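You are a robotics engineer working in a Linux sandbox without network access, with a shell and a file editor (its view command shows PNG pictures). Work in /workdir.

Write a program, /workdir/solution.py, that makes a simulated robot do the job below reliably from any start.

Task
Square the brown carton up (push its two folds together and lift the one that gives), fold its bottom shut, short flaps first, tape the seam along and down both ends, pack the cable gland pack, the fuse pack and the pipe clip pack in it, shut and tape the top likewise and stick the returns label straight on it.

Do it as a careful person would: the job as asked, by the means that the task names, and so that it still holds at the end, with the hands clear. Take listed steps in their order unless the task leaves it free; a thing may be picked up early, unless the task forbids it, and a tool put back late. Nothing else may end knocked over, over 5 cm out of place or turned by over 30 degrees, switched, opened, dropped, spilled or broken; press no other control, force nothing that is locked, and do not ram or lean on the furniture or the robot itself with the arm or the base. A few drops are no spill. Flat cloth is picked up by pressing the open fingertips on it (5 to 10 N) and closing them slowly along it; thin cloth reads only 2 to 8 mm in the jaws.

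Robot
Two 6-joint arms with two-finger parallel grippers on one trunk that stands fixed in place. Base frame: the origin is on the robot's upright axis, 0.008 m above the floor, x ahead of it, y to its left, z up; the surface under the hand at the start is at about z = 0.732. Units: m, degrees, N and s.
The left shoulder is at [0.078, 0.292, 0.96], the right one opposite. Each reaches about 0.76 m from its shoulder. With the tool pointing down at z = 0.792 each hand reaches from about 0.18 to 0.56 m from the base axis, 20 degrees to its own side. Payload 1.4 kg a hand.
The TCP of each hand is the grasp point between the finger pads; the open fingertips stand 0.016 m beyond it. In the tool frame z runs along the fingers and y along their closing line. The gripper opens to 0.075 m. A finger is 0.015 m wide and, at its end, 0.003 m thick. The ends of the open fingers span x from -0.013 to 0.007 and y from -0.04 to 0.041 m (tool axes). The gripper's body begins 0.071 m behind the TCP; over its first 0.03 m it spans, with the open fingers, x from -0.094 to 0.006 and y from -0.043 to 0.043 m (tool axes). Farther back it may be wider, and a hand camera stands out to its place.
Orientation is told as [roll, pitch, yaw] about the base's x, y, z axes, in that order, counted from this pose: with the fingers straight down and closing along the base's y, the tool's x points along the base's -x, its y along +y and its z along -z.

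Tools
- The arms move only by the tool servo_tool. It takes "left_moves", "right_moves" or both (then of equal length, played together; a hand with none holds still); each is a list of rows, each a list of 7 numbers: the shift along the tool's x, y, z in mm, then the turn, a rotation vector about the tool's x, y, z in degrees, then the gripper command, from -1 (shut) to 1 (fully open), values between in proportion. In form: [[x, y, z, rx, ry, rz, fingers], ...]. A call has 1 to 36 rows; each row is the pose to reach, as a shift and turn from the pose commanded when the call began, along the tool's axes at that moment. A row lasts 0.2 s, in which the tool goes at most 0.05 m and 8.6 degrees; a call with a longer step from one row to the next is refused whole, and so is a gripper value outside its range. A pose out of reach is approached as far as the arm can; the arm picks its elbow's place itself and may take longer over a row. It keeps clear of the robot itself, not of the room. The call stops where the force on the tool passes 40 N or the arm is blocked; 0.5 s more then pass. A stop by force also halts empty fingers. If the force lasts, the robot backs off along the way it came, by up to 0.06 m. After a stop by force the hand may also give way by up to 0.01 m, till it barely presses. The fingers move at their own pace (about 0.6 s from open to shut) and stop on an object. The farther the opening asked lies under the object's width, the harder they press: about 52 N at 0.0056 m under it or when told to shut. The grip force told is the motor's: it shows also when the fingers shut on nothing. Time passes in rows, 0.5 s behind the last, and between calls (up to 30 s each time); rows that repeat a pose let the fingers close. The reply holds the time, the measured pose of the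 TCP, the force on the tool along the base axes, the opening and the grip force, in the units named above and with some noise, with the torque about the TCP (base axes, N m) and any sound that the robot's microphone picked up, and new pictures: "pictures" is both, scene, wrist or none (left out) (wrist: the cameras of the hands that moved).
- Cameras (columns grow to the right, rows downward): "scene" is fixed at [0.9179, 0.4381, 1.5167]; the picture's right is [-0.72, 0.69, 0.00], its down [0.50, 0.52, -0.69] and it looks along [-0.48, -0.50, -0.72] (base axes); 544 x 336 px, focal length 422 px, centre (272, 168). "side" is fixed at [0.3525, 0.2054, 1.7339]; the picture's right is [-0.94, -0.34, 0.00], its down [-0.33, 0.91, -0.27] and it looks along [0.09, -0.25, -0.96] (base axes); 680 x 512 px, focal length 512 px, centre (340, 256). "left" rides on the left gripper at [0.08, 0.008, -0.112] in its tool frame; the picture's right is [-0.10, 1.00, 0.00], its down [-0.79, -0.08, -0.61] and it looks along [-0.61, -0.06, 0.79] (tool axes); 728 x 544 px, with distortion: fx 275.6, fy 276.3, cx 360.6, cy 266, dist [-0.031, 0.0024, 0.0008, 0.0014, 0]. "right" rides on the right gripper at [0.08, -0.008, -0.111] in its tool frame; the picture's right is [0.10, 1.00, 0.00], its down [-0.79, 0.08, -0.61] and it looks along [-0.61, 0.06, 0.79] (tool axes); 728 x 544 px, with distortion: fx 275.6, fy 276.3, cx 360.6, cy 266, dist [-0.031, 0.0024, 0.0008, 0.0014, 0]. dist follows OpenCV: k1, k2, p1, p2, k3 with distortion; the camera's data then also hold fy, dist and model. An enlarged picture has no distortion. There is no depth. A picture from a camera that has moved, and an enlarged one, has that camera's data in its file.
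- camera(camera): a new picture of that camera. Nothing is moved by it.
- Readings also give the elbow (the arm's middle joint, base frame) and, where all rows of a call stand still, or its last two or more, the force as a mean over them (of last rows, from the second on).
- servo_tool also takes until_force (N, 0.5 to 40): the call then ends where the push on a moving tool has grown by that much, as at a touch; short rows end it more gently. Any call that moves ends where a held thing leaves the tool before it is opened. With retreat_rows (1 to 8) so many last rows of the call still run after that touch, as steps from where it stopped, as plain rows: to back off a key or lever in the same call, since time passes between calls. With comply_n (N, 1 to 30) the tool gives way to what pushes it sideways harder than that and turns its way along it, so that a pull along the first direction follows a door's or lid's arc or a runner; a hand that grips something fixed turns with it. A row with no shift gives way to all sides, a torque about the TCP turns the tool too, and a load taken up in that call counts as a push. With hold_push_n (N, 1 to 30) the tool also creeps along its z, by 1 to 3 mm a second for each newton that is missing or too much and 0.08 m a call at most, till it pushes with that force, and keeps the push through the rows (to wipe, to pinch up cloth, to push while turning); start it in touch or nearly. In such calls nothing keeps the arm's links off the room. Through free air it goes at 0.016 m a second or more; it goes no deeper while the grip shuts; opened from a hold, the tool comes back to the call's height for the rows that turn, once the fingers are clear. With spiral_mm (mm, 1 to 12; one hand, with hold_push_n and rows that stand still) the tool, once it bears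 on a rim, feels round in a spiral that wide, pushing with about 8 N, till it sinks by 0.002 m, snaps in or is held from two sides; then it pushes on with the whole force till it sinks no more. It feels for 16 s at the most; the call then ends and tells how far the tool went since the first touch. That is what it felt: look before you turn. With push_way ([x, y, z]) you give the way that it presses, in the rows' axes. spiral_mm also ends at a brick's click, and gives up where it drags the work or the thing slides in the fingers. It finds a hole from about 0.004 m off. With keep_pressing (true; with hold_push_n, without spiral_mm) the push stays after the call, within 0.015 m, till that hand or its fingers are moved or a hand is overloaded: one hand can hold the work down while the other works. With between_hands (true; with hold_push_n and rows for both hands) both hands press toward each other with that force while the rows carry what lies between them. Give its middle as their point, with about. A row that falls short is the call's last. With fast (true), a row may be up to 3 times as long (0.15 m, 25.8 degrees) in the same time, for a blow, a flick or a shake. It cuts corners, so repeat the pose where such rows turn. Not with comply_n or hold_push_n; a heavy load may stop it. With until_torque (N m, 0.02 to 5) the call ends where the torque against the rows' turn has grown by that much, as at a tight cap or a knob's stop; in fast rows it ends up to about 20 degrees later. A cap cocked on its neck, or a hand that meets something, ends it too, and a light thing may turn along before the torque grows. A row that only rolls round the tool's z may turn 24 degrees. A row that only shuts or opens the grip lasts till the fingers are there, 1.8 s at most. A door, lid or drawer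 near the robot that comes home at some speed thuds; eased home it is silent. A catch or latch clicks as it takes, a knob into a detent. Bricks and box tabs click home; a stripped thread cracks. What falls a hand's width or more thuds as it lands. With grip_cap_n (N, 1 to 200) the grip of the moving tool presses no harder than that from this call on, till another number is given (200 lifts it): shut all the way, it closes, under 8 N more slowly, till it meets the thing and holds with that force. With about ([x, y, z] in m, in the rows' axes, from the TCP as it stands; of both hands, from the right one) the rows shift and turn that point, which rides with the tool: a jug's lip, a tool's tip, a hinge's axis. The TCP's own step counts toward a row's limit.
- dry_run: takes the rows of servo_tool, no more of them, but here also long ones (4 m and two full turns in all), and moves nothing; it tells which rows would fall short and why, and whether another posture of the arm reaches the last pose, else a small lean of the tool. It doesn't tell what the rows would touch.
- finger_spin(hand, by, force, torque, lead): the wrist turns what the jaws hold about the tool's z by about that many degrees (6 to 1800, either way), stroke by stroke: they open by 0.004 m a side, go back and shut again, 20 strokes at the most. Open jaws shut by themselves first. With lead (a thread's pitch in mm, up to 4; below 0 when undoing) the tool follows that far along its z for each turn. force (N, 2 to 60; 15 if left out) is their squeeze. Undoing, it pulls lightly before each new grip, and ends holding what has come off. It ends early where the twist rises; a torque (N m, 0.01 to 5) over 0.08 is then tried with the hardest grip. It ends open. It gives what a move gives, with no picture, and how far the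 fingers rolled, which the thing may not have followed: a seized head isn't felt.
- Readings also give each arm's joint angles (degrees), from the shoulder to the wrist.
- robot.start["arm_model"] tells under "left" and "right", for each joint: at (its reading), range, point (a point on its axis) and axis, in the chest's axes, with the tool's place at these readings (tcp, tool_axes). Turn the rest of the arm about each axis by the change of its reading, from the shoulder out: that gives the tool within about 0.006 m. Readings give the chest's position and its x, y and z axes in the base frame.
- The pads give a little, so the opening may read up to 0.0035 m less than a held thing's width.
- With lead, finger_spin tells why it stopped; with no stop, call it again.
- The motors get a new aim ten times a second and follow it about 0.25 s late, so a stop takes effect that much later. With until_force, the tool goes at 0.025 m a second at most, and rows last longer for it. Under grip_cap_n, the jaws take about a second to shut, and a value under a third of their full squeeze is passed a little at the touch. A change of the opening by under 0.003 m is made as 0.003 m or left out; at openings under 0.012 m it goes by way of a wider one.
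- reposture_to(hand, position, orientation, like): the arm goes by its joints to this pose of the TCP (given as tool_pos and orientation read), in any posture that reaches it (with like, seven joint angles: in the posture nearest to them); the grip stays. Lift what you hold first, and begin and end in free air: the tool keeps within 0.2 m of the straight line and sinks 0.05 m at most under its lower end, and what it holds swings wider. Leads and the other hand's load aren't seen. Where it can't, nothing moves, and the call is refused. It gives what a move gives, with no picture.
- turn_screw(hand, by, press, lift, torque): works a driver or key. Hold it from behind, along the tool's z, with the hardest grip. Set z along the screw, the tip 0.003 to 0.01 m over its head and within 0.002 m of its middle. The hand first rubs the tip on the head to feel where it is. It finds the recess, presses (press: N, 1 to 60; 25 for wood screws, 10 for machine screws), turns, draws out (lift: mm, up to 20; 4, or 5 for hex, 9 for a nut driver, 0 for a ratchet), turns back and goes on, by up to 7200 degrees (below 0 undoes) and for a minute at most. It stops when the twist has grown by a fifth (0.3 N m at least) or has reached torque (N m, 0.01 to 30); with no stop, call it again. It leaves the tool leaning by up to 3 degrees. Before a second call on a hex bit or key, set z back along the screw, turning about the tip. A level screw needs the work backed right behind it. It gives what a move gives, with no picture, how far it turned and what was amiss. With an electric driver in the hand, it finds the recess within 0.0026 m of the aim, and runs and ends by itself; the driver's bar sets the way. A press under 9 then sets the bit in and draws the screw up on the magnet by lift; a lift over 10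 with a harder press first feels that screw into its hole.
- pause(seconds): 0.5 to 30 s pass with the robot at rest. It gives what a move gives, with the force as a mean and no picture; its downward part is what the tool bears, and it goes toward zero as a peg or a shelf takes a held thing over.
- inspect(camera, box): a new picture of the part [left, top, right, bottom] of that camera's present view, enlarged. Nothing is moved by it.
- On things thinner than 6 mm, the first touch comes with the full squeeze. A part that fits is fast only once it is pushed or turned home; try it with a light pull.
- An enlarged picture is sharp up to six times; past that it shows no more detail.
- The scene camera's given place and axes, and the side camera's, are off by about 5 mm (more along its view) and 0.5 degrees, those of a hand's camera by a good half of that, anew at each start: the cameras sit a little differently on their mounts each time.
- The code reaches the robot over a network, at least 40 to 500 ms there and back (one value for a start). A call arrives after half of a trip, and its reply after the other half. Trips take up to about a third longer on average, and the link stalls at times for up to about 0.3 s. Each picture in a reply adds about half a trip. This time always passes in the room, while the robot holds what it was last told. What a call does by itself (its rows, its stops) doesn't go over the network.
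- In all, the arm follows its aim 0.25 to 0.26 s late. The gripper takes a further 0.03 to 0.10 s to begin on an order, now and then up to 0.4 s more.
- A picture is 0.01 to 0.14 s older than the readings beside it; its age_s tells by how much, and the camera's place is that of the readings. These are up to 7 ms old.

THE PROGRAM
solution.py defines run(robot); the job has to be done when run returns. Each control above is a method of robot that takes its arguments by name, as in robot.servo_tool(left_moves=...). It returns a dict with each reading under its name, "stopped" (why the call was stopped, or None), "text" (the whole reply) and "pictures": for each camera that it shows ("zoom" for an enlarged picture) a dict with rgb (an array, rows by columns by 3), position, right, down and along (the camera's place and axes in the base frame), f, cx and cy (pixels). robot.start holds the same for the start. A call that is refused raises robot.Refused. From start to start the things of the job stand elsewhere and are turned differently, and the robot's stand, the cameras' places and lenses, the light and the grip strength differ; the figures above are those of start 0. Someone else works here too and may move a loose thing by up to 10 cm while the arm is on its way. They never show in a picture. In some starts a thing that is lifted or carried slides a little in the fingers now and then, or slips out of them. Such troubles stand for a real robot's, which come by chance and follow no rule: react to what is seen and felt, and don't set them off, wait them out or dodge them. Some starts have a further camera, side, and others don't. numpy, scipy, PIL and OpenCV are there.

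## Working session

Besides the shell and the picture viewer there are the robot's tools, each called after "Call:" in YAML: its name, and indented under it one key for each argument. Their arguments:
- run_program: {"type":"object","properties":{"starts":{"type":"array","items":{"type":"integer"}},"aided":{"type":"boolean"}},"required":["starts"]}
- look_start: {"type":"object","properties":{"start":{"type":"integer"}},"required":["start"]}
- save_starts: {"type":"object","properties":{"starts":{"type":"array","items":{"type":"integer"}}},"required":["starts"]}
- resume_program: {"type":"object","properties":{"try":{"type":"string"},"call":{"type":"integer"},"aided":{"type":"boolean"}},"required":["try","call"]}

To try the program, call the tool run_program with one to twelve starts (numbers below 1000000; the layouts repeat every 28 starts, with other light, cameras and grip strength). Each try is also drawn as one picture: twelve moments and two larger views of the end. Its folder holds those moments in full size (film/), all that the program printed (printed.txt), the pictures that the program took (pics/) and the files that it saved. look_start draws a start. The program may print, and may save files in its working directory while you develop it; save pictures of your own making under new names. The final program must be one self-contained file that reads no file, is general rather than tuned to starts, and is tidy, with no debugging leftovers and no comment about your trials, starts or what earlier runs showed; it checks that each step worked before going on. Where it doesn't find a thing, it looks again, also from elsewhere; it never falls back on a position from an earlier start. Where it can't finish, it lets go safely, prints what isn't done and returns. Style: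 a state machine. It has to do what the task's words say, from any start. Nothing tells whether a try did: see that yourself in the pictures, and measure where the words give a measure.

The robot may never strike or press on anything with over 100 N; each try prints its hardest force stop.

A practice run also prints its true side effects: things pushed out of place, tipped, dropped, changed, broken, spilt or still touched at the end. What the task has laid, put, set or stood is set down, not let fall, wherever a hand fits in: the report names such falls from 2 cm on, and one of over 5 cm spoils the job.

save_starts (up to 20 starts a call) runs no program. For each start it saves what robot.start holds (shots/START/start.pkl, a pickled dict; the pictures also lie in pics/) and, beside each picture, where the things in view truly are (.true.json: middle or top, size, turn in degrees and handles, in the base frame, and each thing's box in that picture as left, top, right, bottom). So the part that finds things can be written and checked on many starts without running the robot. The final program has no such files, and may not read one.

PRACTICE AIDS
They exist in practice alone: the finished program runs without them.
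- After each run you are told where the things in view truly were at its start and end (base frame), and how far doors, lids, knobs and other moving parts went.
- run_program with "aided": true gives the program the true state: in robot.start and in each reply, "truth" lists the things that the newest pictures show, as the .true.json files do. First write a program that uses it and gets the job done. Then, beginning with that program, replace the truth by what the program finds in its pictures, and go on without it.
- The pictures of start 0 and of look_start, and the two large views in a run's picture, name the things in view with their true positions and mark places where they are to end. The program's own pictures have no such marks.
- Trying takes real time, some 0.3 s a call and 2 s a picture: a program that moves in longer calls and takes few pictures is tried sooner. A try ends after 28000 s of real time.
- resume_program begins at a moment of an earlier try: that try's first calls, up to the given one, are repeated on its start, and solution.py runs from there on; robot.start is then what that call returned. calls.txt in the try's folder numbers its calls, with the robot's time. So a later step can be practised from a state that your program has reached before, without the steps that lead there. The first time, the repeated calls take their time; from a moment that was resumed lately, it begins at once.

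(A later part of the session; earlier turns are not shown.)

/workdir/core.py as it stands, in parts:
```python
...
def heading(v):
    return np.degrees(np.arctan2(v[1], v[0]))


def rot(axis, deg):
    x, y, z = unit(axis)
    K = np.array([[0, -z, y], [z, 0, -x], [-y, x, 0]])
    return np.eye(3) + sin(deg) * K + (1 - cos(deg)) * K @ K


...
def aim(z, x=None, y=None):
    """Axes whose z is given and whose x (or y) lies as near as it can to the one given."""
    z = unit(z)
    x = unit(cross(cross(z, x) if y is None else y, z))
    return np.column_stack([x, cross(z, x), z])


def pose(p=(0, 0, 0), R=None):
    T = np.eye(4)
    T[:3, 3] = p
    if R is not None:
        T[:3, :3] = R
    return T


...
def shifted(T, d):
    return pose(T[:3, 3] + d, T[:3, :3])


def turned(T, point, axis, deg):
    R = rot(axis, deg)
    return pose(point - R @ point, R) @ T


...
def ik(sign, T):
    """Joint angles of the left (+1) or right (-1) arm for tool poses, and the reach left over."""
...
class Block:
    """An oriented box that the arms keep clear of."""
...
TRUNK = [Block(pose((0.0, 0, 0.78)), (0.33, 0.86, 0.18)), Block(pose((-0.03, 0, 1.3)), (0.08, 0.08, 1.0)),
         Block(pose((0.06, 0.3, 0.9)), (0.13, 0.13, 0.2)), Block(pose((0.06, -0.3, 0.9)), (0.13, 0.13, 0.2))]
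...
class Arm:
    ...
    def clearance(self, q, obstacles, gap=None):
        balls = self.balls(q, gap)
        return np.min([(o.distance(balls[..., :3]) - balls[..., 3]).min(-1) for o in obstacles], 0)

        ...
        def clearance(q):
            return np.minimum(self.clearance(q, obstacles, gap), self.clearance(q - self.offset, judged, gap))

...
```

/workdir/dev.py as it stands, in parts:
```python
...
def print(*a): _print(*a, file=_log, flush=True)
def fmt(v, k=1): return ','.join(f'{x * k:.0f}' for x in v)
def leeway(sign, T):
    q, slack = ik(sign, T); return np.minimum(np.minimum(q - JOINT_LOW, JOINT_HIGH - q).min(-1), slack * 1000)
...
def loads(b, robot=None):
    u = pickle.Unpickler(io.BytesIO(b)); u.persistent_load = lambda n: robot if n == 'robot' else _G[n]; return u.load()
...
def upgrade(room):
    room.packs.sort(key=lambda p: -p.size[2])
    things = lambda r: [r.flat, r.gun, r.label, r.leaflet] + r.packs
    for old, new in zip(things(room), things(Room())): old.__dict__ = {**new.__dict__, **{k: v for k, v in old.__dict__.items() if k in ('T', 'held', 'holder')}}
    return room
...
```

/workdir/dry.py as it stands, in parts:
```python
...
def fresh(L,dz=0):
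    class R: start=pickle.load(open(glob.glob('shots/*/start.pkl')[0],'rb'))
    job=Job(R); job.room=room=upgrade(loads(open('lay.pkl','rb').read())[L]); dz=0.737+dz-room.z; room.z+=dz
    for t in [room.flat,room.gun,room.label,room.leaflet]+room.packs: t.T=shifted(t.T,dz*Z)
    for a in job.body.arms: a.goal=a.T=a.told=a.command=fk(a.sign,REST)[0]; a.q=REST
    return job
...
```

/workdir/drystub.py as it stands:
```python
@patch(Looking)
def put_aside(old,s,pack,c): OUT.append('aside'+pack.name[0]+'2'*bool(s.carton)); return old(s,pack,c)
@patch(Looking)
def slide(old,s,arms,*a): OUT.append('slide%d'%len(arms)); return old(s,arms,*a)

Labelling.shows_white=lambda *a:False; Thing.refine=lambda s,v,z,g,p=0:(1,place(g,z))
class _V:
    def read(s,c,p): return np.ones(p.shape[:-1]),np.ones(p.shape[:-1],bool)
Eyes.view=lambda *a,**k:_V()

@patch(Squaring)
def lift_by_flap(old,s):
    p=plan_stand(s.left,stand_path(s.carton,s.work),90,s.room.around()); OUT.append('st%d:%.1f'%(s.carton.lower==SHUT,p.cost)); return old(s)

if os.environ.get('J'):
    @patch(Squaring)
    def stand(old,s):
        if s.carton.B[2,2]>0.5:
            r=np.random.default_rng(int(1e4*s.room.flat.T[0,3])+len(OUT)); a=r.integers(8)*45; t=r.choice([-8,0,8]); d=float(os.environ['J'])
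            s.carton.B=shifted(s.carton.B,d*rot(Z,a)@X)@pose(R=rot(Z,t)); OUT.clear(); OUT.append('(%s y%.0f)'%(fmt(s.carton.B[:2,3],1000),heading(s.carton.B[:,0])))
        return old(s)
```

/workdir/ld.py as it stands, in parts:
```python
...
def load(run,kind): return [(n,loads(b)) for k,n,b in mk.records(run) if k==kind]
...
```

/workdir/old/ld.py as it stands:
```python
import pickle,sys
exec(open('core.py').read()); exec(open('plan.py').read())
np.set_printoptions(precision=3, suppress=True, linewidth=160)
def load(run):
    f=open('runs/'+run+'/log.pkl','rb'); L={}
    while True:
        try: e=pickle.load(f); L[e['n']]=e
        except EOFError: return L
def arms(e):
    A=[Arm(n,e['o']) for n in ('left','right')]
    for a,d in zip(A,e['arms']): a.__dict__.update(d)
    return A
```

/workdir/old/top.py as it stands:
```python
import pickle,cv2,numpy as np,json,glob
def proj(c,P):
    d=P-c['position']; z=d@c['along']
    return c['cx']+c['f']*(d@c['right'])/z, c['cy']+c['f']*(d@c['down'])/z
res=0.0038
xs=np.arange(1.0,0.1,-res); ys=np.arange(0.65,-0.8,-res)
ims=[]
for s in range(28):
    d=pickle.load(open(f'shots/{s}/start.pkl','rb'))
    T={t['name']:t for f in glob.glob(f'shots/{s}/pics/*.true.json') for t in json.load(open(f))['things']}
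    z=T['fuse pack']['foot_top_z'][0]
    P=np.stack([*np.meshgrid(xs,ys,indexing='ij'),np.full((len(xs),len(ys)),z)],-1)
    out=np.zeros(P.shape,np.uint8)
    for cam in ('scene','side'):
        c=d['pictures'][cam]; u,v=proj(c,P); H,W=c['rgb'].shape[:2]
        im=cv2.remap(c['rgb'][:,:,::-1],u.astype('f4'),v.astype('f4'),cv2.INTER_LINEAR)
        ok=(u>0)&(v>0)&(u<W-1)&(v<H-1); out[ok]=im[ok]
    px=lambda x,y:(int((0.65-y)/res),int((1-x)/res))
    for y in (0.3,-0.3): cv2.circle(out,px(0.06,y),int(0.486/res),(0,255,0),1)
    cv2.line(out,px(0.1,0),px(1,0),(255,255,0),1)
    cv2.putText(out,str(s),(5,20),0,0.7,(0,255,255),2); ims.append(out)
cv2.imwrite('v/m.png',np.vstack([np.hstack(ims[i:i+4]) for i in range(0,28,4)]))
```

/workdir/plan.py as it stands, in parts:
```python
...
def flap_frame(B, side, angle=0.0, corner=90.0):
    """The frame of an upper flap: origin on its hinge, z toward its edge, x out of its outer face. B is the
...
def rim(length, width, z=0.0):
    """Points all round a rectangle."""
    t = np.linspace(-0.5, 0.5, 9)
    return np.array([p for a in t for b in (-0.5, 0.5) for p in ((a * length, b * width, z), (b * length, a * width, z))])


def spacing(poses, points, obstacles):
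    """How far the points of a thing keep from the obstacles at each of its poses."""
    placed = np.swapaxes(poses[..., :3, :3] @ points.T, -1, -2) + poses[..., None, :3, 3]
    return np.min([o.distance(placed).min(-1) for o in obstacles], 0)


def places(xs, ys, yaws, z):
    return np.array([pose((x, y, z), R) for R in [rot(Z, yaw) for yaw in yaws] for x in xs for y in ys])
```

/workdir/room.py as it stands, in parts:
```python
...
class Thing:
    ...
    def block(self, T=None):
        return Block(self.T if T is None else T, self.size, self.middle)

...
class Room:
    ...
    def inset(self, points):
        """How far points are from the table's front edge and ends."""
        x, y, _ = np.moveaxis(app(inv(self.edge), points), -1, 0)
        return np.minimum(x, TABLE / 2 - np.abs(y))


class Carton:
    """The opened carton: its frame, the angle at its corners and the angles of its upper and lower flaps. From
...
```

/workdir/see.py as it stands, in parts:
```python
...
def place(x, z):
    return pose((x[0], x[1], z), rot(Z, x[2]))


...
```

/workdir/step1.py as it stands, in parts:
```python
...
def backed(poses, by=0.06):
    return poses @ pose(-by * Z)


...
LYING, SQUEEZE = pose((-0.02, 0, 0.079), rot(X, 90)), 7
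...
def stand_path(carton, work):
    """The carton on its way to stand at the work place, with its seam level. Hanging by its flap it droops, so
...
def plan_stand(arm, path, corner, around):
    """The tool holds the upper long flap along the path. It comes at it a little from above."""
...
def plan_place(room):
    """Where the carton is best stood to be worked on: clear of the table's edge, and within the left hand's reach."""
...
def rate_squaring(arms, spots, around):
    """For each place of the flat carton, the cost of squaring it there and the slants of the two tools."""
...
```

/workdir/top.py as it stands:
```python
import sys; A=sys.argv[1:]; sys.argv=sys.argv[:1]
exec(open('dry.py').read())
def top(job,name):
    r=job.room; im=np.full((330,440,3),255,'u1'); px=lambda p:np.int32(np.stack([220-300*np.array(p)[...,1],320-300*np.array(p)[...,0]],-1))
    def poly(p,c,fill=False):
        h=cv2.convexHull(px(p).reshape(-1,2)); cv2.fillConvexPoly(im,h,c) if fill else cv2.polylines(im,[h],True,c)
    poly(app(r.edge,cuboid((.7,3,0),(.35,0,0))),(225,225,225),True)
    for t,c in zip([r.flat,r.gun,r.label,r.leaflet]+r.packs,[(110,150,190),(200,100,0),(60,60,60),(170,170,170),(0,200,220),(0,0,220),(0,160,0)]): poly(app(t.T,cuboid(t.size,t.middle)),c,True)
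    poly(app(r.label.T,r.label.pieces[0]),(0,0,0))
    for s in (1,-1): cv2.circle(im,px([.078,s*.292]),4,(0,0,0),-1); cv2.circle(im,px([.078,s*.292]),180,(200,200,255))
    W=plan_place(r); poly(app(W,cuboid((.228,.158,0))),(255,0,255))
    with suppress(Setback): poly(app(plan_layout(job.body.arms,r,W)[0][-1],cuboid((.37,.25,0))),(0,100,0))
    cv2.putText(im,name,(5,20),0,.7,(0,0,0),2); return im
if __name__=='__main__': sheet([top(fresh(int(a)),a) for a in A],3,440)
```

```bash
cd /workdir && cat step1.py job1.py
```

```text
# ---------------------------------------------------------------- taking things up and putting them down

Holds = namedtuple('Holds', 'taken held cost')


def backed(poses, by=0.06):
    return poses @ pose(-by * Z)


def way_out(arm, by=0.06):
    """A pose back along the fingers, or more upward where the arm's limits are in the way."""
    poses = np.array([shifted(arm.goal, by * unit(up * Z - arm.goal[:3, 2])) for up in (0, 0.5, 1, 2, 4)])
    return poses[np.minimum(arm.leeway(poses), 2).argmax()]


def pack_holds(pack, tilts=range(-60, 61, 10), along=0.0, rolls=(-20, -10, 0, 10, 20)):
    """Ways to take a pack across its width. Taken with the jaws askew, it rights itself between them."""
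    ways = [(yaw, tilt, roll) for yaw in (0, 180) for tilt in tilts for roll in rolls]
    tip = max(0.006, pack.size[2] - 0.024) * Z
    held = np.array([at(tip + along * cos(yaw) * X, rot(Z, yaw) @ rot(Y, tilt) @ DOWN)[0] for yaw, tilt, _ in ways])
    taken = np.array([shifted(turned(T, tip, X, roll), max(0, 0.04 * sin(abs(roll)) + 0.003 - tip[2]) * Z)
                      for T, (_, _, roll) in zip(held, ways)])
    return Holds(taken, held, np.array([(tilt / 50) ** 2 + (roll / 400 / pack.size[2]) ** 2 for _, tilt, roll in ways]))


def plan_carry(arm, thing, holds, spots, around, cost=0.0):
    """How to take a thing and where of the spots to put it: the tool in its frame, taking and holding, and the spot."""
    gap = thing.load.gap
    taking = rate_holds(arm, thing.T @ holds.taken, around, gap, holds.cost)
    good = np.flatnonzero(taking < taking.min() + 2.5)
    putting = rate_holds(arm, (spots[:, None] @ holds.held[good]).reshape(-1, 4, 4), around, gap,
                         np.add.outer(cost + np.zeros(len(spots)), taking[good]).ravel())
    spot, k = divmod(putting.argmin(), len(good))
    return holds.taken[good[k]], holds.held[good[k]], spots[spot]


def plan_aside(arm, packer, room, pack, work, claimed, around):
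    """A plan for an arm to put a pack clear of the claimed space, where it is easy to take for packing."""
    spots = places(np.arange(0.2, 0.74, 0.02), np.arange(-0.06, 0.66 if arm is packer else 0.1, 0.02), range(-75, 76, 15), room.z)
    outline = grid((-0.05, -0.04), (0.05, 0.04), 0.02, 0.01).reshape(-1, 3)
    free = np.minimum(spacing(spots, outline, around[1:] + claimed), room.inset(spots[:, :3, 3]) - 0.05)
    good = free > 0.008
    holds, later = pack_holds(pack, (-40, -50, -60), rolls=[0]), room.around(pack) + [Block(work, (0.23, 0.16, 0.36))] * (arm is packer)
    cost = rate_holds(packer, (spots[good][:, None] @ holds.held[:3]).reshape(-1, 4, 4), later, OPEN,
                      np.add.outer(2 * np.exp(-free[good] / 0.02), [0, 0.4, 2]).ravel()).reshape(-1, 3).min(1)
    best = np.argsort(cost)[:min(120, np.isfinite(cost).sum())]
    spots = np.concatenate([spots[good][best] @ pose(R=rot(Z, turn)) for turn in (0, 180)])
    return plan_carry(arm, pack, pack_holds(pack), spots, around, np.tile(cost[best], 2))


# ---------------------------------------------------------------- squaring the carton and standing it up

LYING, SQUEEZE = pose((-0.02, 0, 0.079), rot(X, 90)), 7


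def at_folds(corner, roll=0.0, foot=0.035, off=0.0, slants=(0, 0), gap=0.011):
    """The two tools at the folds of the opening carton, in the frame of the flat one. The carton is opened by
    `corner` and rolled about its lowest hinge, which lies at `foot`. While it is flat the trailing fingers stand
    on the table, which puts the leading ones at the height of the folds."""
    hinge = np.array([foot, 0, BOARD])
    folds = hinge + LENGTH * (sin(roll) * Z - cos(roll) * X), hinge + WIDTH * (cos(corner - roll) * X + sin(corner - roll) * Z)
    across, notched = unit(folds[1] - folds[0]), ramp(corner, 20, 70)
    left = rot(Z, slants[0] / 3) @ rot(X, slants[0]) @ rot(Y, -np.interp(corner, [30, 70, 140], [20, 35, 48]))
    right = rot(X, slants[1]) @ rot(Y, np.interp(corner, [0, 70, 140], [25, 50, 58]))
    return (at(folds[0] - (0.003 + off) * across, left @ aim(-Z, x=-Y), TIP + [0.005, -0.003, 0])[0],
            at(folds[1] + (0.002 - 0.006 * notched + off) * across, right @ aim(-Z, x=-Y), TIP + [0.005, (0.003 + gap / 2) * (1 - notched), 0])[0])


def overfolded(corner):
    """The roll that keeps the folds level while the carton is folded past square, and where its foot is then."""
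    return corner, 0.6 * max(0, corner - 70), np.interp(corner, [70, 140], [0.035, 0.06])


def stand_path(carton, work):
    """The carton on its way to stand at the work place, with its seam level. Hanging by its flap it droops, so
    it is turned a little past upright."""
    B, path = carton.B, []
    turn = wrap(heading(work[:, 0]) - heading(B[:, 0]))
    roll = heading((B[:3, :3].T @ rot(Z, -turn) @ work[:3, 1])[1:])
    for t, past, lift in ((0, 0, 0), (0.25, 0, 0.015), (0.5, 0, 0.025), (0.8, 0, 0.025), (1, 6, 0.02), (1, 3.5, 0)):
        R = rot(Z, turn * t) @ B[:3, :3] @ rot(X, roll * t - past)
        foot = min(R[2] @ (0, y, z) for y in (-0.079, 0.079) for z in carton.ends())
        path.append(pose((*blend(B, work, t)[:2, 3], work[2, 3] + lift - foot), R))


def plan_stand(arm, path, corner, around):
    """The tool holds the upper long flap along the path. It comes at it a little from above."""
    ways, slants = [], np.arange(-60, 1, 10)
    for slant in slants:
        poses = path @ flap_frame(pose(), 1, 0, corner) @ pose((0, 0.075 * cos(corner), 0.057), rot(X, slant) @ aim(-Z, x=Y))
        poses[0] = turned(poses[0], poses[0, :3, 3], path[0, :3, 0], -12)
        ways.append([shifted(poses[0], 0.05 * path[0, :3, 2]), *poses, backed(poses[-1], 0.07)])
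    return Options(arm, ways, [around] * len(ways[0]), 0.05, (slants / 50) ** 2).best()


def plan_place(room):
    """Where the carton is best stood to be worked on: clear of the table's edge, and within the left hand's reach."""
    spots = places(np.arange(0.38, 0.55, 0.005), np.arange(-0.2, -0.02, 0.005), (-42, -44, -46), room.z)
    off = (spots[:, :2, 3] - [0.435, -0.09]) / [0.03, 0.04]
    cost = dot(off, off) + ((heading(spots[:, :, 0].T) - np.interp(spots[:, 0, 3], [0.45, 0.51], [-46, -42])) / 2) ** 2
    outline = rim(0.228, 0.158, 0.03)
    for thing, wanted in ((room.leaflet, 0.06), (room.label, 0.08)):
        cost += np.exp((wanted - spacing(spots, outline, [thing.block()])) / 0.02)
    cost += np.exp((0.135 - room.inset(spots[:, :3, 3])) / 0.015)
    cost += np.exp((np.linalg.norm(spots[:, :2, 3] - [0.078, 0.292], axis=1) - 0.585) / 0.005)
    return spots[cost.argmin()]


def rate_squaring(arms, spots, around):
    """For each place of the flat carton, the cost of squaring it there and the slants of the two tools."""
    slants = np.arange(0, 31, 10)
    stages = np.array([[at_folds(*stage, slants=(slant, slant)) for stage in
                        ((2, 0, 0.035, 0.012), (70,), overfolded(135), (85, 0, 0.09, 0.03))] for slant in slants])
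    costs = np.array([Options(arm, (spots[:, None, None] @ stages[:, :, k]).reshape(-1, 4, 4, 4), [around[1:]] * 4, 0.015,
                              np.tile((slants / 22) ** 2, len(spots)), 5000, False).rating.reshape(len(spots), -1)
                      for k, arm in enumerate(arms)])
    return costs.min(2).sum(0), slants[costs.argmin(2)].T


def plan_layout(arms, room, work):
    """The path along which the flat carton is slid to where it can be squared and stood up (one pose if it lies
    there), and the points of the table that all this claims."""
    F, around = room.flat.T, room.around(*room.packs)
    things = [thing.block() for thing in (room.leaflet, room.label, room.gun)]
    outline, overhang = rim(0.374, 0.253, 0.01), [Block(room.label.T, (0.076, 0.114, 1))]
    claim = np.vstack([outline, rim(0.5, 0.08, 0.01)])
    spots = places(work[0, 3] + np.arange(-0.08, 0.07, 0.02), np.arange(-0.24, 0.05, 0.02), range(-110, -59, 10), room.z)
    free = np.minimum(spacing(spots, outline, things), spacing(spots, outline, overhang))
    spots = np.array([F, *spots[(free > 0.02) & (room.inset(spots[:, :3, 3]) > 0.12)]])
    cost = rate_squaring(arms, spots, around)[0] + [2 * (T != F).any() + np.dot(apart(T, F), [5, 0.02]) for T in spots]
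    cost += 1.5 * sum(spacing(spots, claim, [pack.block()]) < 0.015 for pack in room.packs)
    least, best = min(0.012, spacing(F, outline, things) - 0.002), (np.inf,)
    for k in np.argsort(cost):
        if cost[k] >= best[0]:
            break
        stand = stand_path(Carton(spots[k] @ LYING), work)
        slides = [np.array([shifted(blend(F, spots[k], t), -swerve * np.sqrt(4 * t * (1 - t)) * room.edge[:3, 0])
                            for t in np.linspace(0, 1, 7 if k else 1)]) for swerve in (0, 0.03, 0.06)]
        slides = [path for path in slides if spacing(path, outline, things).min() > least]
        with suppress(Setback):
            total = (cost[k] + plan_stand(arms[0], stand, 90, around).cost
                     + np.exp((0.012 - spacing(stand, cuboid((0.25, 0.158, 0.253)), around[1:])) / 0.008).sum())
            if slides and total < best[0]:
                points = [app(T, outline) for T in slides[0]] + [app(spots[k], claim), app(work, grid((-0.2, -0.12), (0.2, 0.12), 0.04, 0.01))]
                best = total, slides[0], np.vstack([p.reshape(-1, 3) for p in points])
    if len(best) == 1:
        raise Setback('there is no room to square the carton')
    return best[1:]


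def plan_slide(arms, path, choices, obstacles):
    """Each arm has a choice of points to press on, the best one first."""
    R, off = gripping(-Z, 61)
    options = [Options(arm, np.concatenate([at([app(T, point) for T in path] + [app(path[0], point + 0.03 * Z)], R) for point in points]),
                       [obstacles] * (len(path) + 1), 0, np.add.outer(range(len(points)), 2 * off).ravel())
               for arm, points in zip(arms, choices)]
    return [plan._replace(poses=plan.poses[:-1]) for plan in (together(*options) if len(arms) == 2 else [options[0].best()])]


def plan_lift(arms, carton, there, pivot, high, around):
    """Two fingertips on the end walls are an axle by which the carton is lifted. Returns the axle's path and their plans."""
    ends = [pose(app(T, pivot), rot(Z, heading(T[:, 0]))) for T in (carton.B, there)]
    path = [ends[0]] * 2 + [shifted(T, (high - T[2, 3]) * Z) for T in ends] + [ends[1]] * 2
    top, options = np.concatenate(carton.pieces())[:, 2].max() - ends[0][2, 3] + 0.015, []
    for arm in arms:
        R, off = gripping(arm.sign * (ends[0] + ends[1])[:3, 0], 68)
        points = [app(T, -arm.sign * (0.115 + gap) * X) for T, gap in zip(path, (0.025, 0, 0, 0, 0, 0.025))]
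        free = arm.leeway(arm.pressing(at(points[1:-1], R), arm.sign * SQUEEZE * ends[0][:3, 0])).min(1)
        options.append(Options(arm, at(points, R), [around + [Block(T, (0.228, 0.32, 0.3), (top - 0.15) * Z)] for T in path], 0,
                               2 * off + 3 * np.exp(-free.clip(-20) / 3)))
    return path, together(*options)


def in_reach(arm, room, pack):
    holds = pack_holds(pack)
    with suppress(Setback):
        return rate_holds(arm, pack.T @ holds.taken, room.around(pack), OPEN, holds.cost).min() < 5


def rate_holds(arm, poses, around, gap, cost):
    return Options(arm, np.stack([backed(poses), poses], 1), [around] * 2, gap, cost).rating


def plan_draw(room, pack, obstacles):
    """A straight path that brings a pack nearer to the left arm."""
    home = np.array([0.35, 0.3, room.z]) - pack.T[:3, 3]
    paths = np.array([[shifted(pack.T, t * rot(Z, turn) @ unit(home)) for t in np.linspace(0, length, 6)]
                      for turn in range(-60, 61, 10) for length in (0.06, 0.1, 0.14, 0.18)])
    ends = paths[:, -1, :3, 3]
    free = np.minimum(spacing(paths[:, 1:], rim(*pack.size[:2], 0.01), obstacles).min(1), room.inset(ends) - 0.05)
    return paths[(np.linalg.norm(ends - pack.T[:3, 3] - home, axis=1) + 0.1 * np.exp(-free / 0.01)).argmin()]


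class Squaring(Looking):
    """From the flat carton to the tube that stands bottom up."""

    def arrange(self):
        """Makes room: puts packs aside and slides the flat carton to where both hands can get at its folds."""
        room, body = self.room, self.body
        if self.carton and self.glimpse():
            return self.stand
        self.carton, self.work = None, plan_place(room)
        for _ in range(4):
            self.sight(room.flat)
            path, claimed = plan_layout(body.arms, room, self.work)
            for pack in room.packs:
                if pack.block().distance(claimed).min() < 0.01:
                    self.put_aside(pack, claimed)
            if len(path) == 1:
                return self.square
            choices = [(0, 0.1, 0.01), (-0.04, 0.15, 0.01), (-0.09, 0.16, 0.01)], [(0, -0.1, 0.011)]
            self.slide(body.arms, path, [points @ path[3, :3, :3] for points in choices], room.around())
            room.flat.T = path[-1]
        raise Setback('the flat carton does not slide into place')

    def square(self):
        """Pushes the folds together, lifts the right one, and folds the carton well past square, since it springs back.
        With each attempt the right finger meets its fold at another height."""
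        body, room = self.body, self.room
        slants = rate_squaring(body.arms, room.flat.T[None], room.around(*room.packs))[1][0]
        gap = (0.011, 0.007, 0.014)[self.setbacks['square'] % 3]

        def ways(stage, force, down=(0, 0), raised=0.0):
            A, B = (room.flat.T @ T for T in at_folds(*stage, slants=slants, gap=gap))
            push = force * unit(app(B, TIP) - app(A, TIP))
            return (Way(A, push * [1, 1, 0] - down[0] * Z, 0),
                    Way(shifted(B, raised * Z), -push - down[1] * Z, np.interp(stage[0], [20, 45], [gap, 0.025])))

        def squeeze(*steps, speed=0.06):
            for step in steps:
                body.move(*ways(*step), speed=speed)
                if max(np.linalg.norm(arm.error()) for arm in body.arms) > 0.045:
                    raise Setback('a finger has slipped off its fold')
            return np.linalg.norm(app(self.left.T, TIP) - app(self.right.T, TIP))

        def let_go():
            body.move(*(backed(arm.goal, 0.05) for arm in body.arms), speed=0.1)

        flat, beside = (2,), (2, 0, 0.035, 0.009)
        self.bring({arm: Way(shifted(way.T, 0.04 * Z), gap=way.gap) for arm, way in zip(body.arms, ways(beside, 0))})
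        if not self.sight(room.flat):
            return self.arrange
        span = squeeze((beside, 0), (beside, 0, (4, 3)), (flat, 8, (4, 3)), (flat, 12, (5, 4)), speed=0.05)
        squeeze((flat, 14, (5, -1), 0.02), (flat, 21, (6, -1), 0.03), speed=0.04)
        if squeeze(((18,), 20, (5, 0)), ((26,), 16, (4, 0)), ((34,), 13, (4, 0))) > span - 0.018:
            squeeze(((18,), 13, (4, 0)), (flat, 10), (beside, 0))
            let_go()
            raise Setback('the carton has not opened')
        squeeze(((45,), 9, (4, 0)), ((57,), 6, (4, 0)), ((70,), 5, (3, 0)))
        squeeze(*((overfolded(corner), 5, (-0.5, -0.5)) for corner in (90, 110, 125, 140)), speed=0.08)
        body.wait(8)
        squeeze(((120, 22, 0.08), 3), ((97, 0, 0.09), 1.5), ((88, 0, 0.09), 0.5), ((80, 0, 0.09, 0.012), 0))
        let_go()
        self.carton = Carton(room.flat.T @ LYING)
        self.locate()
        if abs(self.carton.corner - 90) < 15:
            self.done.add('square the carton')
        return self.stand

    def stand(self):
        """Takes the lying carton by its upper flap and stands it on its other end."""
        if self.carton.B[2, 2] > 0.5:
            return self.take_pack if self.carton.upper_end() == 'top' else self.turn_gun
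        self.lift_by_flap()
        return self.stand

    def lift_by_flap(self):
        body, arm, carton = self.body, self.left, self.carton
        path = stand_path(carton, self.work)
        poses, balls, _ = plan_stand(arm, path, carton.corner, self.room.around())
        self.stand_by(self.right, [Balls(balls.reshape(-1, 4))] + [block for B in path for block in carton.at(B).blocks()])
        body.travel(arm, poses[0], self.obstacles(), 0.05)
        if self.moved():
            return
        body.go(arm, [poses[1], Way(shifted(poses[1], 0.005 * Z), gap=0.018)], speed=0.1)
        if body.grip(arm, 0, 40) < 0.001:
            raise Setback('the flap was missed')
        arm.carry(1.0, app(inv(poses[2]), path[1, :3, 3]))
        standing = shifted(self.work, -carton.ends()[0] * Z)
        carton.others = [standing, carton.B]
        body.go(arm, list(poses[2:-2]), speed=0.12)
        body.settle(arm)
        body.go(arm, poses[-2], speed=0.04)
        carton.B = standing
        arm.carry()
        body.go(arm, [poses[-2], Way(poses[-2], gap=0.012)], rest=3)
        body.grip(arm, 0.05)
        body.go(arm, poses[-1], speed=0.1)
        self.locate()

    def lift_by_walls(self, pivot, height, there):
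        """Both hands lift the carton between two fingertips, under which it is free to swing, and set it down in a new pose."""
        body, carton = self.body, self.carton
        path, plans = plan_lift(body.arms, carton, there, pivot, self.room.z + height, self.room.around())

        def lead(k, squeeze, lift=0.0, speed=0.06):
            body.move(*(Way(plan.poses[k], arm.sign * squeeze * path[k][:3, 0] + lift * Z) for arm, plan in zip(body.arms, plans)), speed=speed)
            if max(np.linalg.norm(arm.error()) for arm in body.arms) > 0.016:
                body.move(*(shifted(arm.goal, -0.03 * arm.sign * path[k][:3, 0]) for arm in body.arms), speed=speed)
                body.clear(*body.arms)
                raise Setback('the carton has slipped from between the hands')

        self.bring({arm: Way(plan.poses[0], gap=0) for arm, plan in zip(body.arms, plans)})
        if self.moved():
            return
        body.settle(*body.arms)
        for squeeze in (0, 3, SQUEEZE):
            lead(1, squeeze)
        carton.others = [there, pose((*there[:2, 3], carton.B[2, 3]), carton.B[:3, :3])]
        for k in (2, 3, 4):
            lead(k, SQUEEZE, 0.5, 0.04)
        carton.B = there
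        for k, squeeze in ((4, 3), (4, 0), (5, 0)):
            lead(k, squeeze)
        for arm in body.arms:
            self.rest(arm, self.obstacles())
        self.locate()

    def centre(self, loose=()):
        """Finds the standing carton, and brings it back to the work place if it has strayed."""
        for _ in range(3):
            B = self.locate(loose)
            if np.linalg.norm((B - self.work)[:2, 3] - [0.01, 0]) < 0.04 and -7 < heading(B[:, 0]) - heading(self.work[:, 0]) < 10:
                break
            if self.carton.lower == OPENED and max(self.carton.upper) < 30:
                self.lift_by_flap()
            else:
                height = -self.carton.ends()[0]
                self.lift_by_walls(0.02 * Z, height + 0.023, shifted(self.work, height * Z))
        return self.carton.B
```

```bash
cd /workdir && cat dry.py | head -60; cat ld.py | head -30; cat > t3.py <<'E'
exec(open('ld.py').read())
lay=pickle.load(open('lay.pkl','rb')); room=upgrade(loads(lay[71]))
work=plan_place(room); print(work[:2,3],heading(work[:,0]),room.inset(work[:3,3]), room.edge[:2,3],heading(room.edge[:,0]), room.flat.T[:2,3],heading(room.flat.T[:,0]),room.inset(room.flat.T[:3,3]))
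E
python3 t3.py; python3 top.py 71
```

```text
"""dry.py RUN state [as] | dry.py L[,L..]|all [dz] : run the job with perfect arms and eyes"""
import os; os.environ['OMP_NUM_THREADS']='1'
exec(open('ld.py').read())
OUT=[]
def play(s,rows,options):
    for a in rows[0]:
        a.T=a.told=a.goal; a.command=rows[-1][a][0]; a.q=ik(a.sign,a.T)[0]
        a.gap=max(a.order,getattr(a,'width',0))
        if a.order>0.011: a.width=0; a.gap=a.order
        l=leeway(a.sign,np.array([r[a][0] for r in rows])).min()
        if l<0.01: OUT.append('reach(%s %s %.0f)'%([f for f in traceback.extract_stack() if f.name not in ('play','move','go')][-1].name,a.name[0],l))
    s.heard='rip snap'; return True
Body.play=play; Body.wait=lambda s,t:None
def grip(s,arm,gap,cap=200):
    f=sys._getframe(1).f_locals; arm.order=gap
    arm.width=(f['load'].width if 'load' in f else 0.004) if gap==0 else 0; arm.gap=max(gap,arm.width); return arm.gap
Body.grip=grip
Eyes.view=lambda *a,**k:None; Eyes.close_ups=lambda *a:[]; Looking.glances=lambda *a:[]
Carton.find=Thing.find=lambda *a,**k:True; Thing.find_hold=lambda s,*a:a[2]
if os.path.exists('drystub.py'): exec(open('drystub.py').read())
def go(job,name,until=()):
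    OUT.clear(); st=getattr(job,name); t=time.time()
    try:
        while st and st.__name__ not in until: name=st.__name__; st=st()
        r='ok'
    except Setback as e: r='SETBACK %s %s'%(e,'>'.join(dict.fromkeys(f.name for f in traceback.extract_tb(e.__traceback__)[2:] if f.name[0] not in '<_')))
    return '%s %s %.0fs %s'%(name,r,time.time()-t,' '.join(dict.fromkeys(OUT)))
def fresh(L,dz=0):
    class R: start=pickle.load(open(glob.glob('shots/*/start.pkl')[0],'rb'))
    job=Job(R); job.room=room=upgrade(loads(open('lay.pkl','rb').read())[L]); dz=0.737+dz-room.z; room.z+=dz
    for t in [room.flat,room.gun,room.label,room.leaflet]+room.packs: t.T=shifted(t.T,dz*Z)
    for a in job.body.arms: a.goal=a.T=a.told=a.command=fk(a.sign,REST)[0]; a.q=REST
    return job
def resumed(run,name):
    job=state(run,name.split('#')[0],int((name+'#0').split('#')[1]))['job']; upgrade(job.room); job.carton and job.carton.__dict__.setdefault('others',[])
    job.__dict__.setdefault('lost', None); job.setbacks=Counter(); job.__dict__.setdefault('done', {'pack the ' + p.name for p in job.__dict__.get('packed', [])}); job.body.__dict__.setdefault('trail',[])
    for a in job.body.arms: a.width=a.gap*(a.order==0)
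    return job
def one(a):
    try: return '%d %s'%(a[0],go(fresh(*a),'arrange'))
    except Exception: return '%d %s'%(a[0],str([(f.name,f.lineno) for f in traceback.extract_tb(sys.exc_info()[2])][-2:])+repr(sys.exc_info()[1]))
if __name__=='__main__' and len(sys.argv)>1:
    A=sys.argv[1:]
    if '_' in A[0]:
        print(go(resumed(*A[:2]),A[-1].split('#')[0]))
    else:
        import multiprocessing as mp
        with mp.Pool() as p: print('\n'.join(p.map(one,[(L,float((A+[0])[1])) for L in (sorted(loads(open('lay.pkl','rb').read())) if A[0]=='all' else map(int,A[0].split(',')))],1)))
import mk,sys,glob
exec(compile(mk.source()+open('dev.py').read(),'solution.py','exec')); print=_print
def load(run,kind): return [(n,loads(b)) for k,n,b in mk.records(run) if k==kind]
def state(run,name,k=0): return [e for n,e in load(run,'state') if e['state']==name][k]
def draw(v,*shapes,w=None):
    im=(v.rgb*(1-0.4*v.hidden[...,None]*[0,1,0])).clip(0,255).astype('u1')[...,::-1].copy()
    for pieces,c in zip(shapes,[(0,255,0),(0,0,255),(255,0,255)]*9):
        for p in v.project(v.outline(pieces,0.006)[0]): cv2.circle(im,(int(p[0]+.5),int(p[1]+.5)),1,c,-1)
    return im
def sheet(ims,cols,w):
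    h=w*3//4; o=[]
    for i in ims:
        k=min(w/i.shape[1],h/i.shape[0]); i=cv2.resize(i,None,fx=k,fy=k,interpolation=cv2.INTER_AREA)[:h,:w]; c=np.zeros((h,w,3),'u1'); c[:i.shape[0],:i.shape[1]]=i; o.append(c)
    o+=[o[0]*0]*(-len(o)%cols); cv2.imwrite('v/m.png',np.vstack([np.hstack(o[i:i+cols]) for i in range(0,len(o),cols)]))
def true_pose(name,T):
    t=T[{'carton':'brown carton','tape gun':'blue tape gun'}.get(name,name)]; R=rot(Z,t['yaw'])
    p=np.array(t['centre'])+R@{'carton':[.075,0,0],'tape gun':[.038,.003,0],'leaflet':[0,-.0965,0]}.get(name,[0,0,0]); p[2]=T['fuse pack']['foot_top_z'][0]
    return pose(p,R)
def exact(T):
    ref={'':(0,0),' left wall':(-.035,0),' back wall':(.15,0),' right wall':(.185,0)}
    for e,s in (('top',1),('bottom',-1)): ref.update({' front %s flap'%e:(0,s*.088),' back %s flap'%e:(.15,s*.088),' left %s flap'%e:(-.035,s*.0845),' right %s flap'%e:(.185,s*.0845)})
    a=np.array([(*v,0) for k,v in ref.items() if 'brown carton'+k in T])-[.075,0,0]; b=np.array([T['brown carton'+k]['centre'] for k in ref if 'brown carton'+k in T])
    r=least_squares(lambda x:(app(place(x,0),a)-b)[:,:2].ravel(),[*b.mean(0)[:2],T['brown carton']['yaw']]); return np.r_[r.x,T['brown carton']['centre'][2]-.002]
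def fits(run,*ns,w=400,cols=4):
    V={n:e['view'] for n,e in [(n,loads(b)) for k,n,b in mk.records(run) if k=='view' and any(m-5<=n<=m for m in ns)]}
    sheet([draw(V[k],e['pieces']) for n,e in load(run,'fit') if n in ns for k in e['views']],cols,w)
def arms_at(run,m): return [loads(b)['arms'] for k,n,b in mk.records(run) if k in('move','view') and n==m][0]
def pics(run,*ns): return [loads(b)['view'].rgb.clip(0,255).astype('u1')[...,::-1] for k,n,b in mk.records(run.replace('_','_start')) if k=='view' and n in ns]
def vw(run,n): return [loads(b) for k,m,b in mk.records(run.replace('_','_start')) if k=='view' and m==n][0]Traceback (most recent call last):
  File "/workdir/t3.py", line 2, in <module>
    lay=pickle.load(open('lay.pkl','rb')); room=upgrade(loads(lay[71]))
_pickle.UnpicklingError: A load persistent id instruction was encountered, but no persistent_load function was specified.
```

```bash
cd /workdir && cat > t3.py <<'E'
import sys; sys.argv=sys.argv[:1]
exec(open('dry.py').read())
job=fresh(71); room=job.room; arms=job.body.arms
work=plan_place(room); print(work[:2,3],heading(work[:,0]),room.inset(work[:3,3]), room.edge[:2,3],heading(room.edge[:,0]), room.flat.T[:2,3],heading(room.flat.T[:,0]),room.inset(room.flat.T[:3,3]))
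F, around = room.flat.T, room.around(*room.packs)
things = [thing.block() for thing in (room.leaflet, room.label, room.gun)]
outline, overhang = rim(0.374, 0.253, 0.01), [Block(room.label.T, (0.076, 0.114, 1))]
spots = places(work[0, 3] + np.arange(-0.08, 0.07, 0.02), np.arange(-0.24, 0.05, 0.02), range(-110, -59, 10), room.z)
free = np.minimum(spacing(spots, outline, things), spacing(spots, outline, overhang))
print((free>.02).sum(),(room.inset(spots[:, :3, 3]) > 0.12).sum(),[spacing(F,outline,[t]) for t in things])
spots = np.array([F, *spots[(free > 0.02) & (room.inset(spots[:, :3, 3]) > 0.12)]])
c=rate_squaring(arms, spots, around)[0]
for T,cc in zip(spots,c):
    try: p=plan_stand(arms[0], stand_path(Carton(T @ LYING), work), 90, around).cost
    except Setback as e: p=e
    print(T[:2,3],round(heading(T[:,0])),round(cc,1),p)
E
python3 t3.py | head -20
```

```text
[ 0.415 -0.105] -46.0 0.24753620120796593 [ 0.137 -0.058] -37.969050894737315 [ 0.303 -0.188] -135.88646225551028 0.20999999999999985
169 696 [np.float64(0.08307991823508176), np.float64(0.11063917795598367), np.float64(0.06533905951065938)]
[ 0.303 -0.188] -136 inf the left arm cannot reach
[ 0.335 -0.14 ] -110 inf the left arm cannot reach
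[ 0.335 -0.12 ] -110 inf the left arm cannot reach
[ 0.335 -0.1  ] -110 inf the left arm cannot reach
[ 0.335 -0.08 ] -110 inf the left arm cannot reach
[ 0.335 -0.06 ] -110 inf the left arm cannot reach
[ 0.335 -0.04 ] -110 inf the left arm cannot reach
[ 0.335 -0.02 ] -110 inf the left arm cannot reach
[ 0.355 -0.12 ] -110 2.1 the left arm cannot reach
[ 0.355 -0.1  ] -110 2.0 the left arm cannot reach
[ 0.355 -0.08 ] -110 2.0 the left arm cannot reach
[ 0.355 -0.06 ] -110 2.0 the left arm cannot reach
[ 0.355 -0.04 ] -110 2.0 the left arm cannot reach
[ 0.355 -0.02 ] -110 2.0 the left arm cannot reach
[ 0.355 -0.   ] -110 2.1 the left arm cannot reach
[0.355 0.02 ] -110 2.1 the left arm cannot reach
[ 0.375 -0.08 ] -110 0.4 the left arm cannot reach
[ 0.375 -0.06 ] -110 0.4 the left arm cannot reach
```

View /workdir/v/m.png

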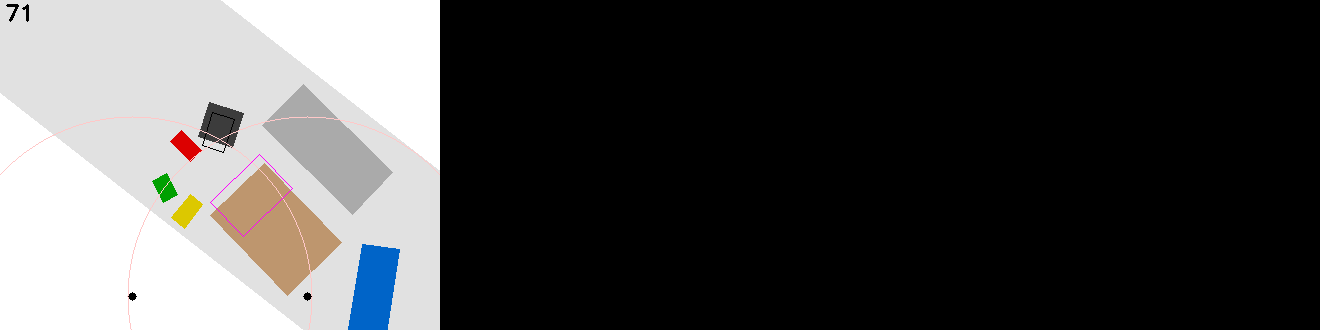

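```bash
cd /workdir && python3 t3.py | grep -v "cannot reach" | head -40
```

```text
[ 0.415 -0.105] -46.0 0.24753620120796593 [ 0.137 -0.058] -37.969050894737315 [ 0.303 -0.188] -135.88646225551028 0.20999999999999985
169 696 [np.float64(0.08307991823508176), np.float64(0.11063917795598367), np.float64(0.06533905951065938)]
[ 0.335 -0.12 ] -100 0.8 the left arm has no room
[ 0.335 -0.1  ] -100 0.3 the left arm has no room
[ 0.355 -0.1  ] -100 0.4 the left arm has no room
[ 0.335 -0.1  ] -90 0.5 the left arm has no room
[ 0.335 -0.08 ] -90 0.3 the left arm has no room
[ 0.335 -0.06 ] -90 0.2 the left arm has no room
[ 0.335 -0.04 ] -90 0.1 the left arm has no room
[ 0.355 -0.08 ] -90 0.4 the left arm has no room
[ 0.355 -0.06 ] -90 0.3 the left arm has no room
[ 0.355 -0.04 ] -90 0.2 the left arm has no room
[ 0.375 -0.06 ] -90 0.4 the left arm has no room
[ 0.335 -0.1  ] -80 1.6 the left arm has no room
[ 0.335 -0.08 ] -80 1.2 the left arm has no room
[ 0.335 -0.06 ] -80 0.7 the left arm has no room
[ 0.335 -0.04 ] -80 0.5 the left arm has no room
[ 0.335 -0.02 ] -80 0.4 the left arm has no room
[ 0.355 -0.08 ] -80 1.3 the left arm has no room
[ 0.355 -0.06 ] -80 0.9 the left arm has no room
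[ 0.355 -0.04 ] -80 0.4 the left arm has no room
[ 0.355 -0.02 ] -80 0.3 the left arm has no room
[ 0.355 -0.   ] -80 0.1 the left arm has no room
[0.355 0.02 ] -80 0.1 the left arm has no room
[ 0.375 -0.06 ] -80 1.1 the left arm has no room
[ 0.375 -0.04 ] -80 0.7 the left arm has no room
[ 0.375 -0.02 ] -80 0.3 the left arm has no room
[ 0.375 -0.   ] -80 0.3 the left arm has no room
[0.375 0.02 ] -80 0.1 the left arm has no room
[ 0.395 -0.04 ] -80 1.1 the left arm has no room
[ 0.395 -0.02 ] -80 0.6 the left arm has no room
[ 0.395 -0.   ] -80 0.3 the left arm has no room
[ 0.415 -0.02 ] -80 1.1 the left arm has no room
[ 0.335 -0.1  ] -70 inf the left arm has no room
[ 0.335 -0.08 ] -70 inf the left arm has no room
[ 0.335 -0.06 ] -70 inf the left arm has no room
[ 0.335 -0.04 ] -70 inf the left arm has no room
[ 0.335 -0.02 ] -70 inf the left arm has no room
[ 0.355 -0.08 ] -70 5.2 the left arm has no room
[ 0.355 -0.06 ] -70 4.0 the left arm has no room
```

```bash
cd /workdir && cat > t3.py <<'E'
import sys; sys.argv=sys.argv[:1]
exec(open('dry.py').read())
for L in (71,22):
  job=fresh(L); room=job.room; arms=job.body.arms; arm=arms[0]
  work=plan_place(room); around = room.around(*room.packs)
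  path=stand_path(Carton(place((0.375,-0.02,-80),room.z) @ LYING), work)
  for slant in np.arange(-60,1,10):
    poses = path @ flap_frame(pose(), 1, 0, 90) @ pose((0, 0, 0.057), rot(X, slant) @ aim(-Z, x=Y))
    poses[0] = turned(poses[0], poses[0, :3, 3], path[0, :3, 0], -12)
    w=np.array([shifted(poses[0], 0.05 * path[0, :3, 2]), *poses, backed(poses[-1], 0.07)])
    q=ik(1,w)[0]
    print(L,slant,fmt(arm.leeway(w)),'|',fmt(arm.clearance(q,around,.05),1000),'|',fmt(arm.clearance(q,TRUNK,.05),1000))
E
python3 t3.py; grep -n "would meet" runs/110_start71/log.txt | head -3; grep -n "TRUNK = " -A1 old/*.py 2>/dev/null | tail -4; git log --oneline 2>/dev/null | head -3
```

```text
71 -60 -11,-12,31,58,77,76,75,65 | 112,112,213,273,238,172,157,205 | -17,-7,96,127,149,149,148,162
71 -50 2,-1,38,63,63,65,70,64 | 113,113,214,271,236,171,155,210 | -17,-7,85,116,145,142,142,156
71 -40 18,11,41,56,44,45,50,43 | 115,115,216,270,235,170,154,214 | -18,-7,74,106,140,134,134,144
71 -30 19,26,32,49,10,2,14,10 | 116,116,215,270,234,169,154,217 | -17,-3,65,98,127,124,125,129
71 -20 12,18,25,28,-30,-38,-28,-42 | 116,116,215,269,224,163,150,209 | -18,-1,55,92,122,123,123,123
71 -10 10,12,21,-6,-68,-77,-67,-90 | 116,116,215,267,220,169,156,209 | -22,5,49,92,122,123,123,123
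71 0 6,10,9,-43,-103,-113,-103,-135 | 105,116,215,248,221,183,172,217 | -28,-0,48,94,122,123,122,122
22 -60 -11,-12,30,57,77,74,76,66 | 112,112,213,273,265,221,202,235 | -17,-7,94,132,155,148,147,161
22 -50 2,-1,37,64,63,64,69,63 | 113,113,214,271,275,237,219,259 | -17,-7,88,121,150,142,142,155
22 -40 18,11,42,57,44,41,49,42 | 115,115,216,270,273,235,217,267 | -18,-7,77,112,140,133,134,144
22 -30 19,26,33,50,12,-1,11,6 | 116,116,215,270,272,234,216,275 | -17,-3,68,103,128,124,125,128
22 -20 12,18,26,30,-28,-42,-30,-45 | 116,116,215,269,256,213,201,252 | -18,-1,58,97,122,124,123,124
22 -10 10,12,21,-2,-66,-80,-69,-93 | 116,116,215,269,236,196,185,232 | -22,5,52,96,122,123,123,123
22 0 6,10,11,-39,-101,-116,-106,-138 | 105,116,215,250,221,184,173,218 | -28,-0,54,98,122,123,123,123
66:!SHORT 105 right row 5 (row 5: the arm would meet the robot's body; short by 0.003 m and 0.0 degrees)
81:!SHORT 123 right row 1 (row 1: the arm would meet the robot's body; short by 0.005 m and 1.0 degrees)
97:!SHORT 142 right row 1 (row 1: the arm would meet the robot's body; short by 0.004 m and 1.0 degrees)
old/core.py-202-         Block(pose((0.06, 0.3, 0.9)), (0.08, 0.08, 0.16)), Block(pose((0.06, -0.3, 0.9)), (0.08, 0.08, 0.16))]
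--
old/solution.py:202:TRUNK = [Block(pose((0.0, 0, 0.8)), (0.22, 0.8, 0.16)), Block(pose((-0.03, 0, 1.3)), (0.08, 0.08, 1.0)),
old/solution.py-203-         Block(pose((0.06, 0.3, 0.9)), (0.08, 0.08, 0.16)), Block(pose((0.06, -0.3, 0.9)), (0.08, 0.08, 0.16))]
```

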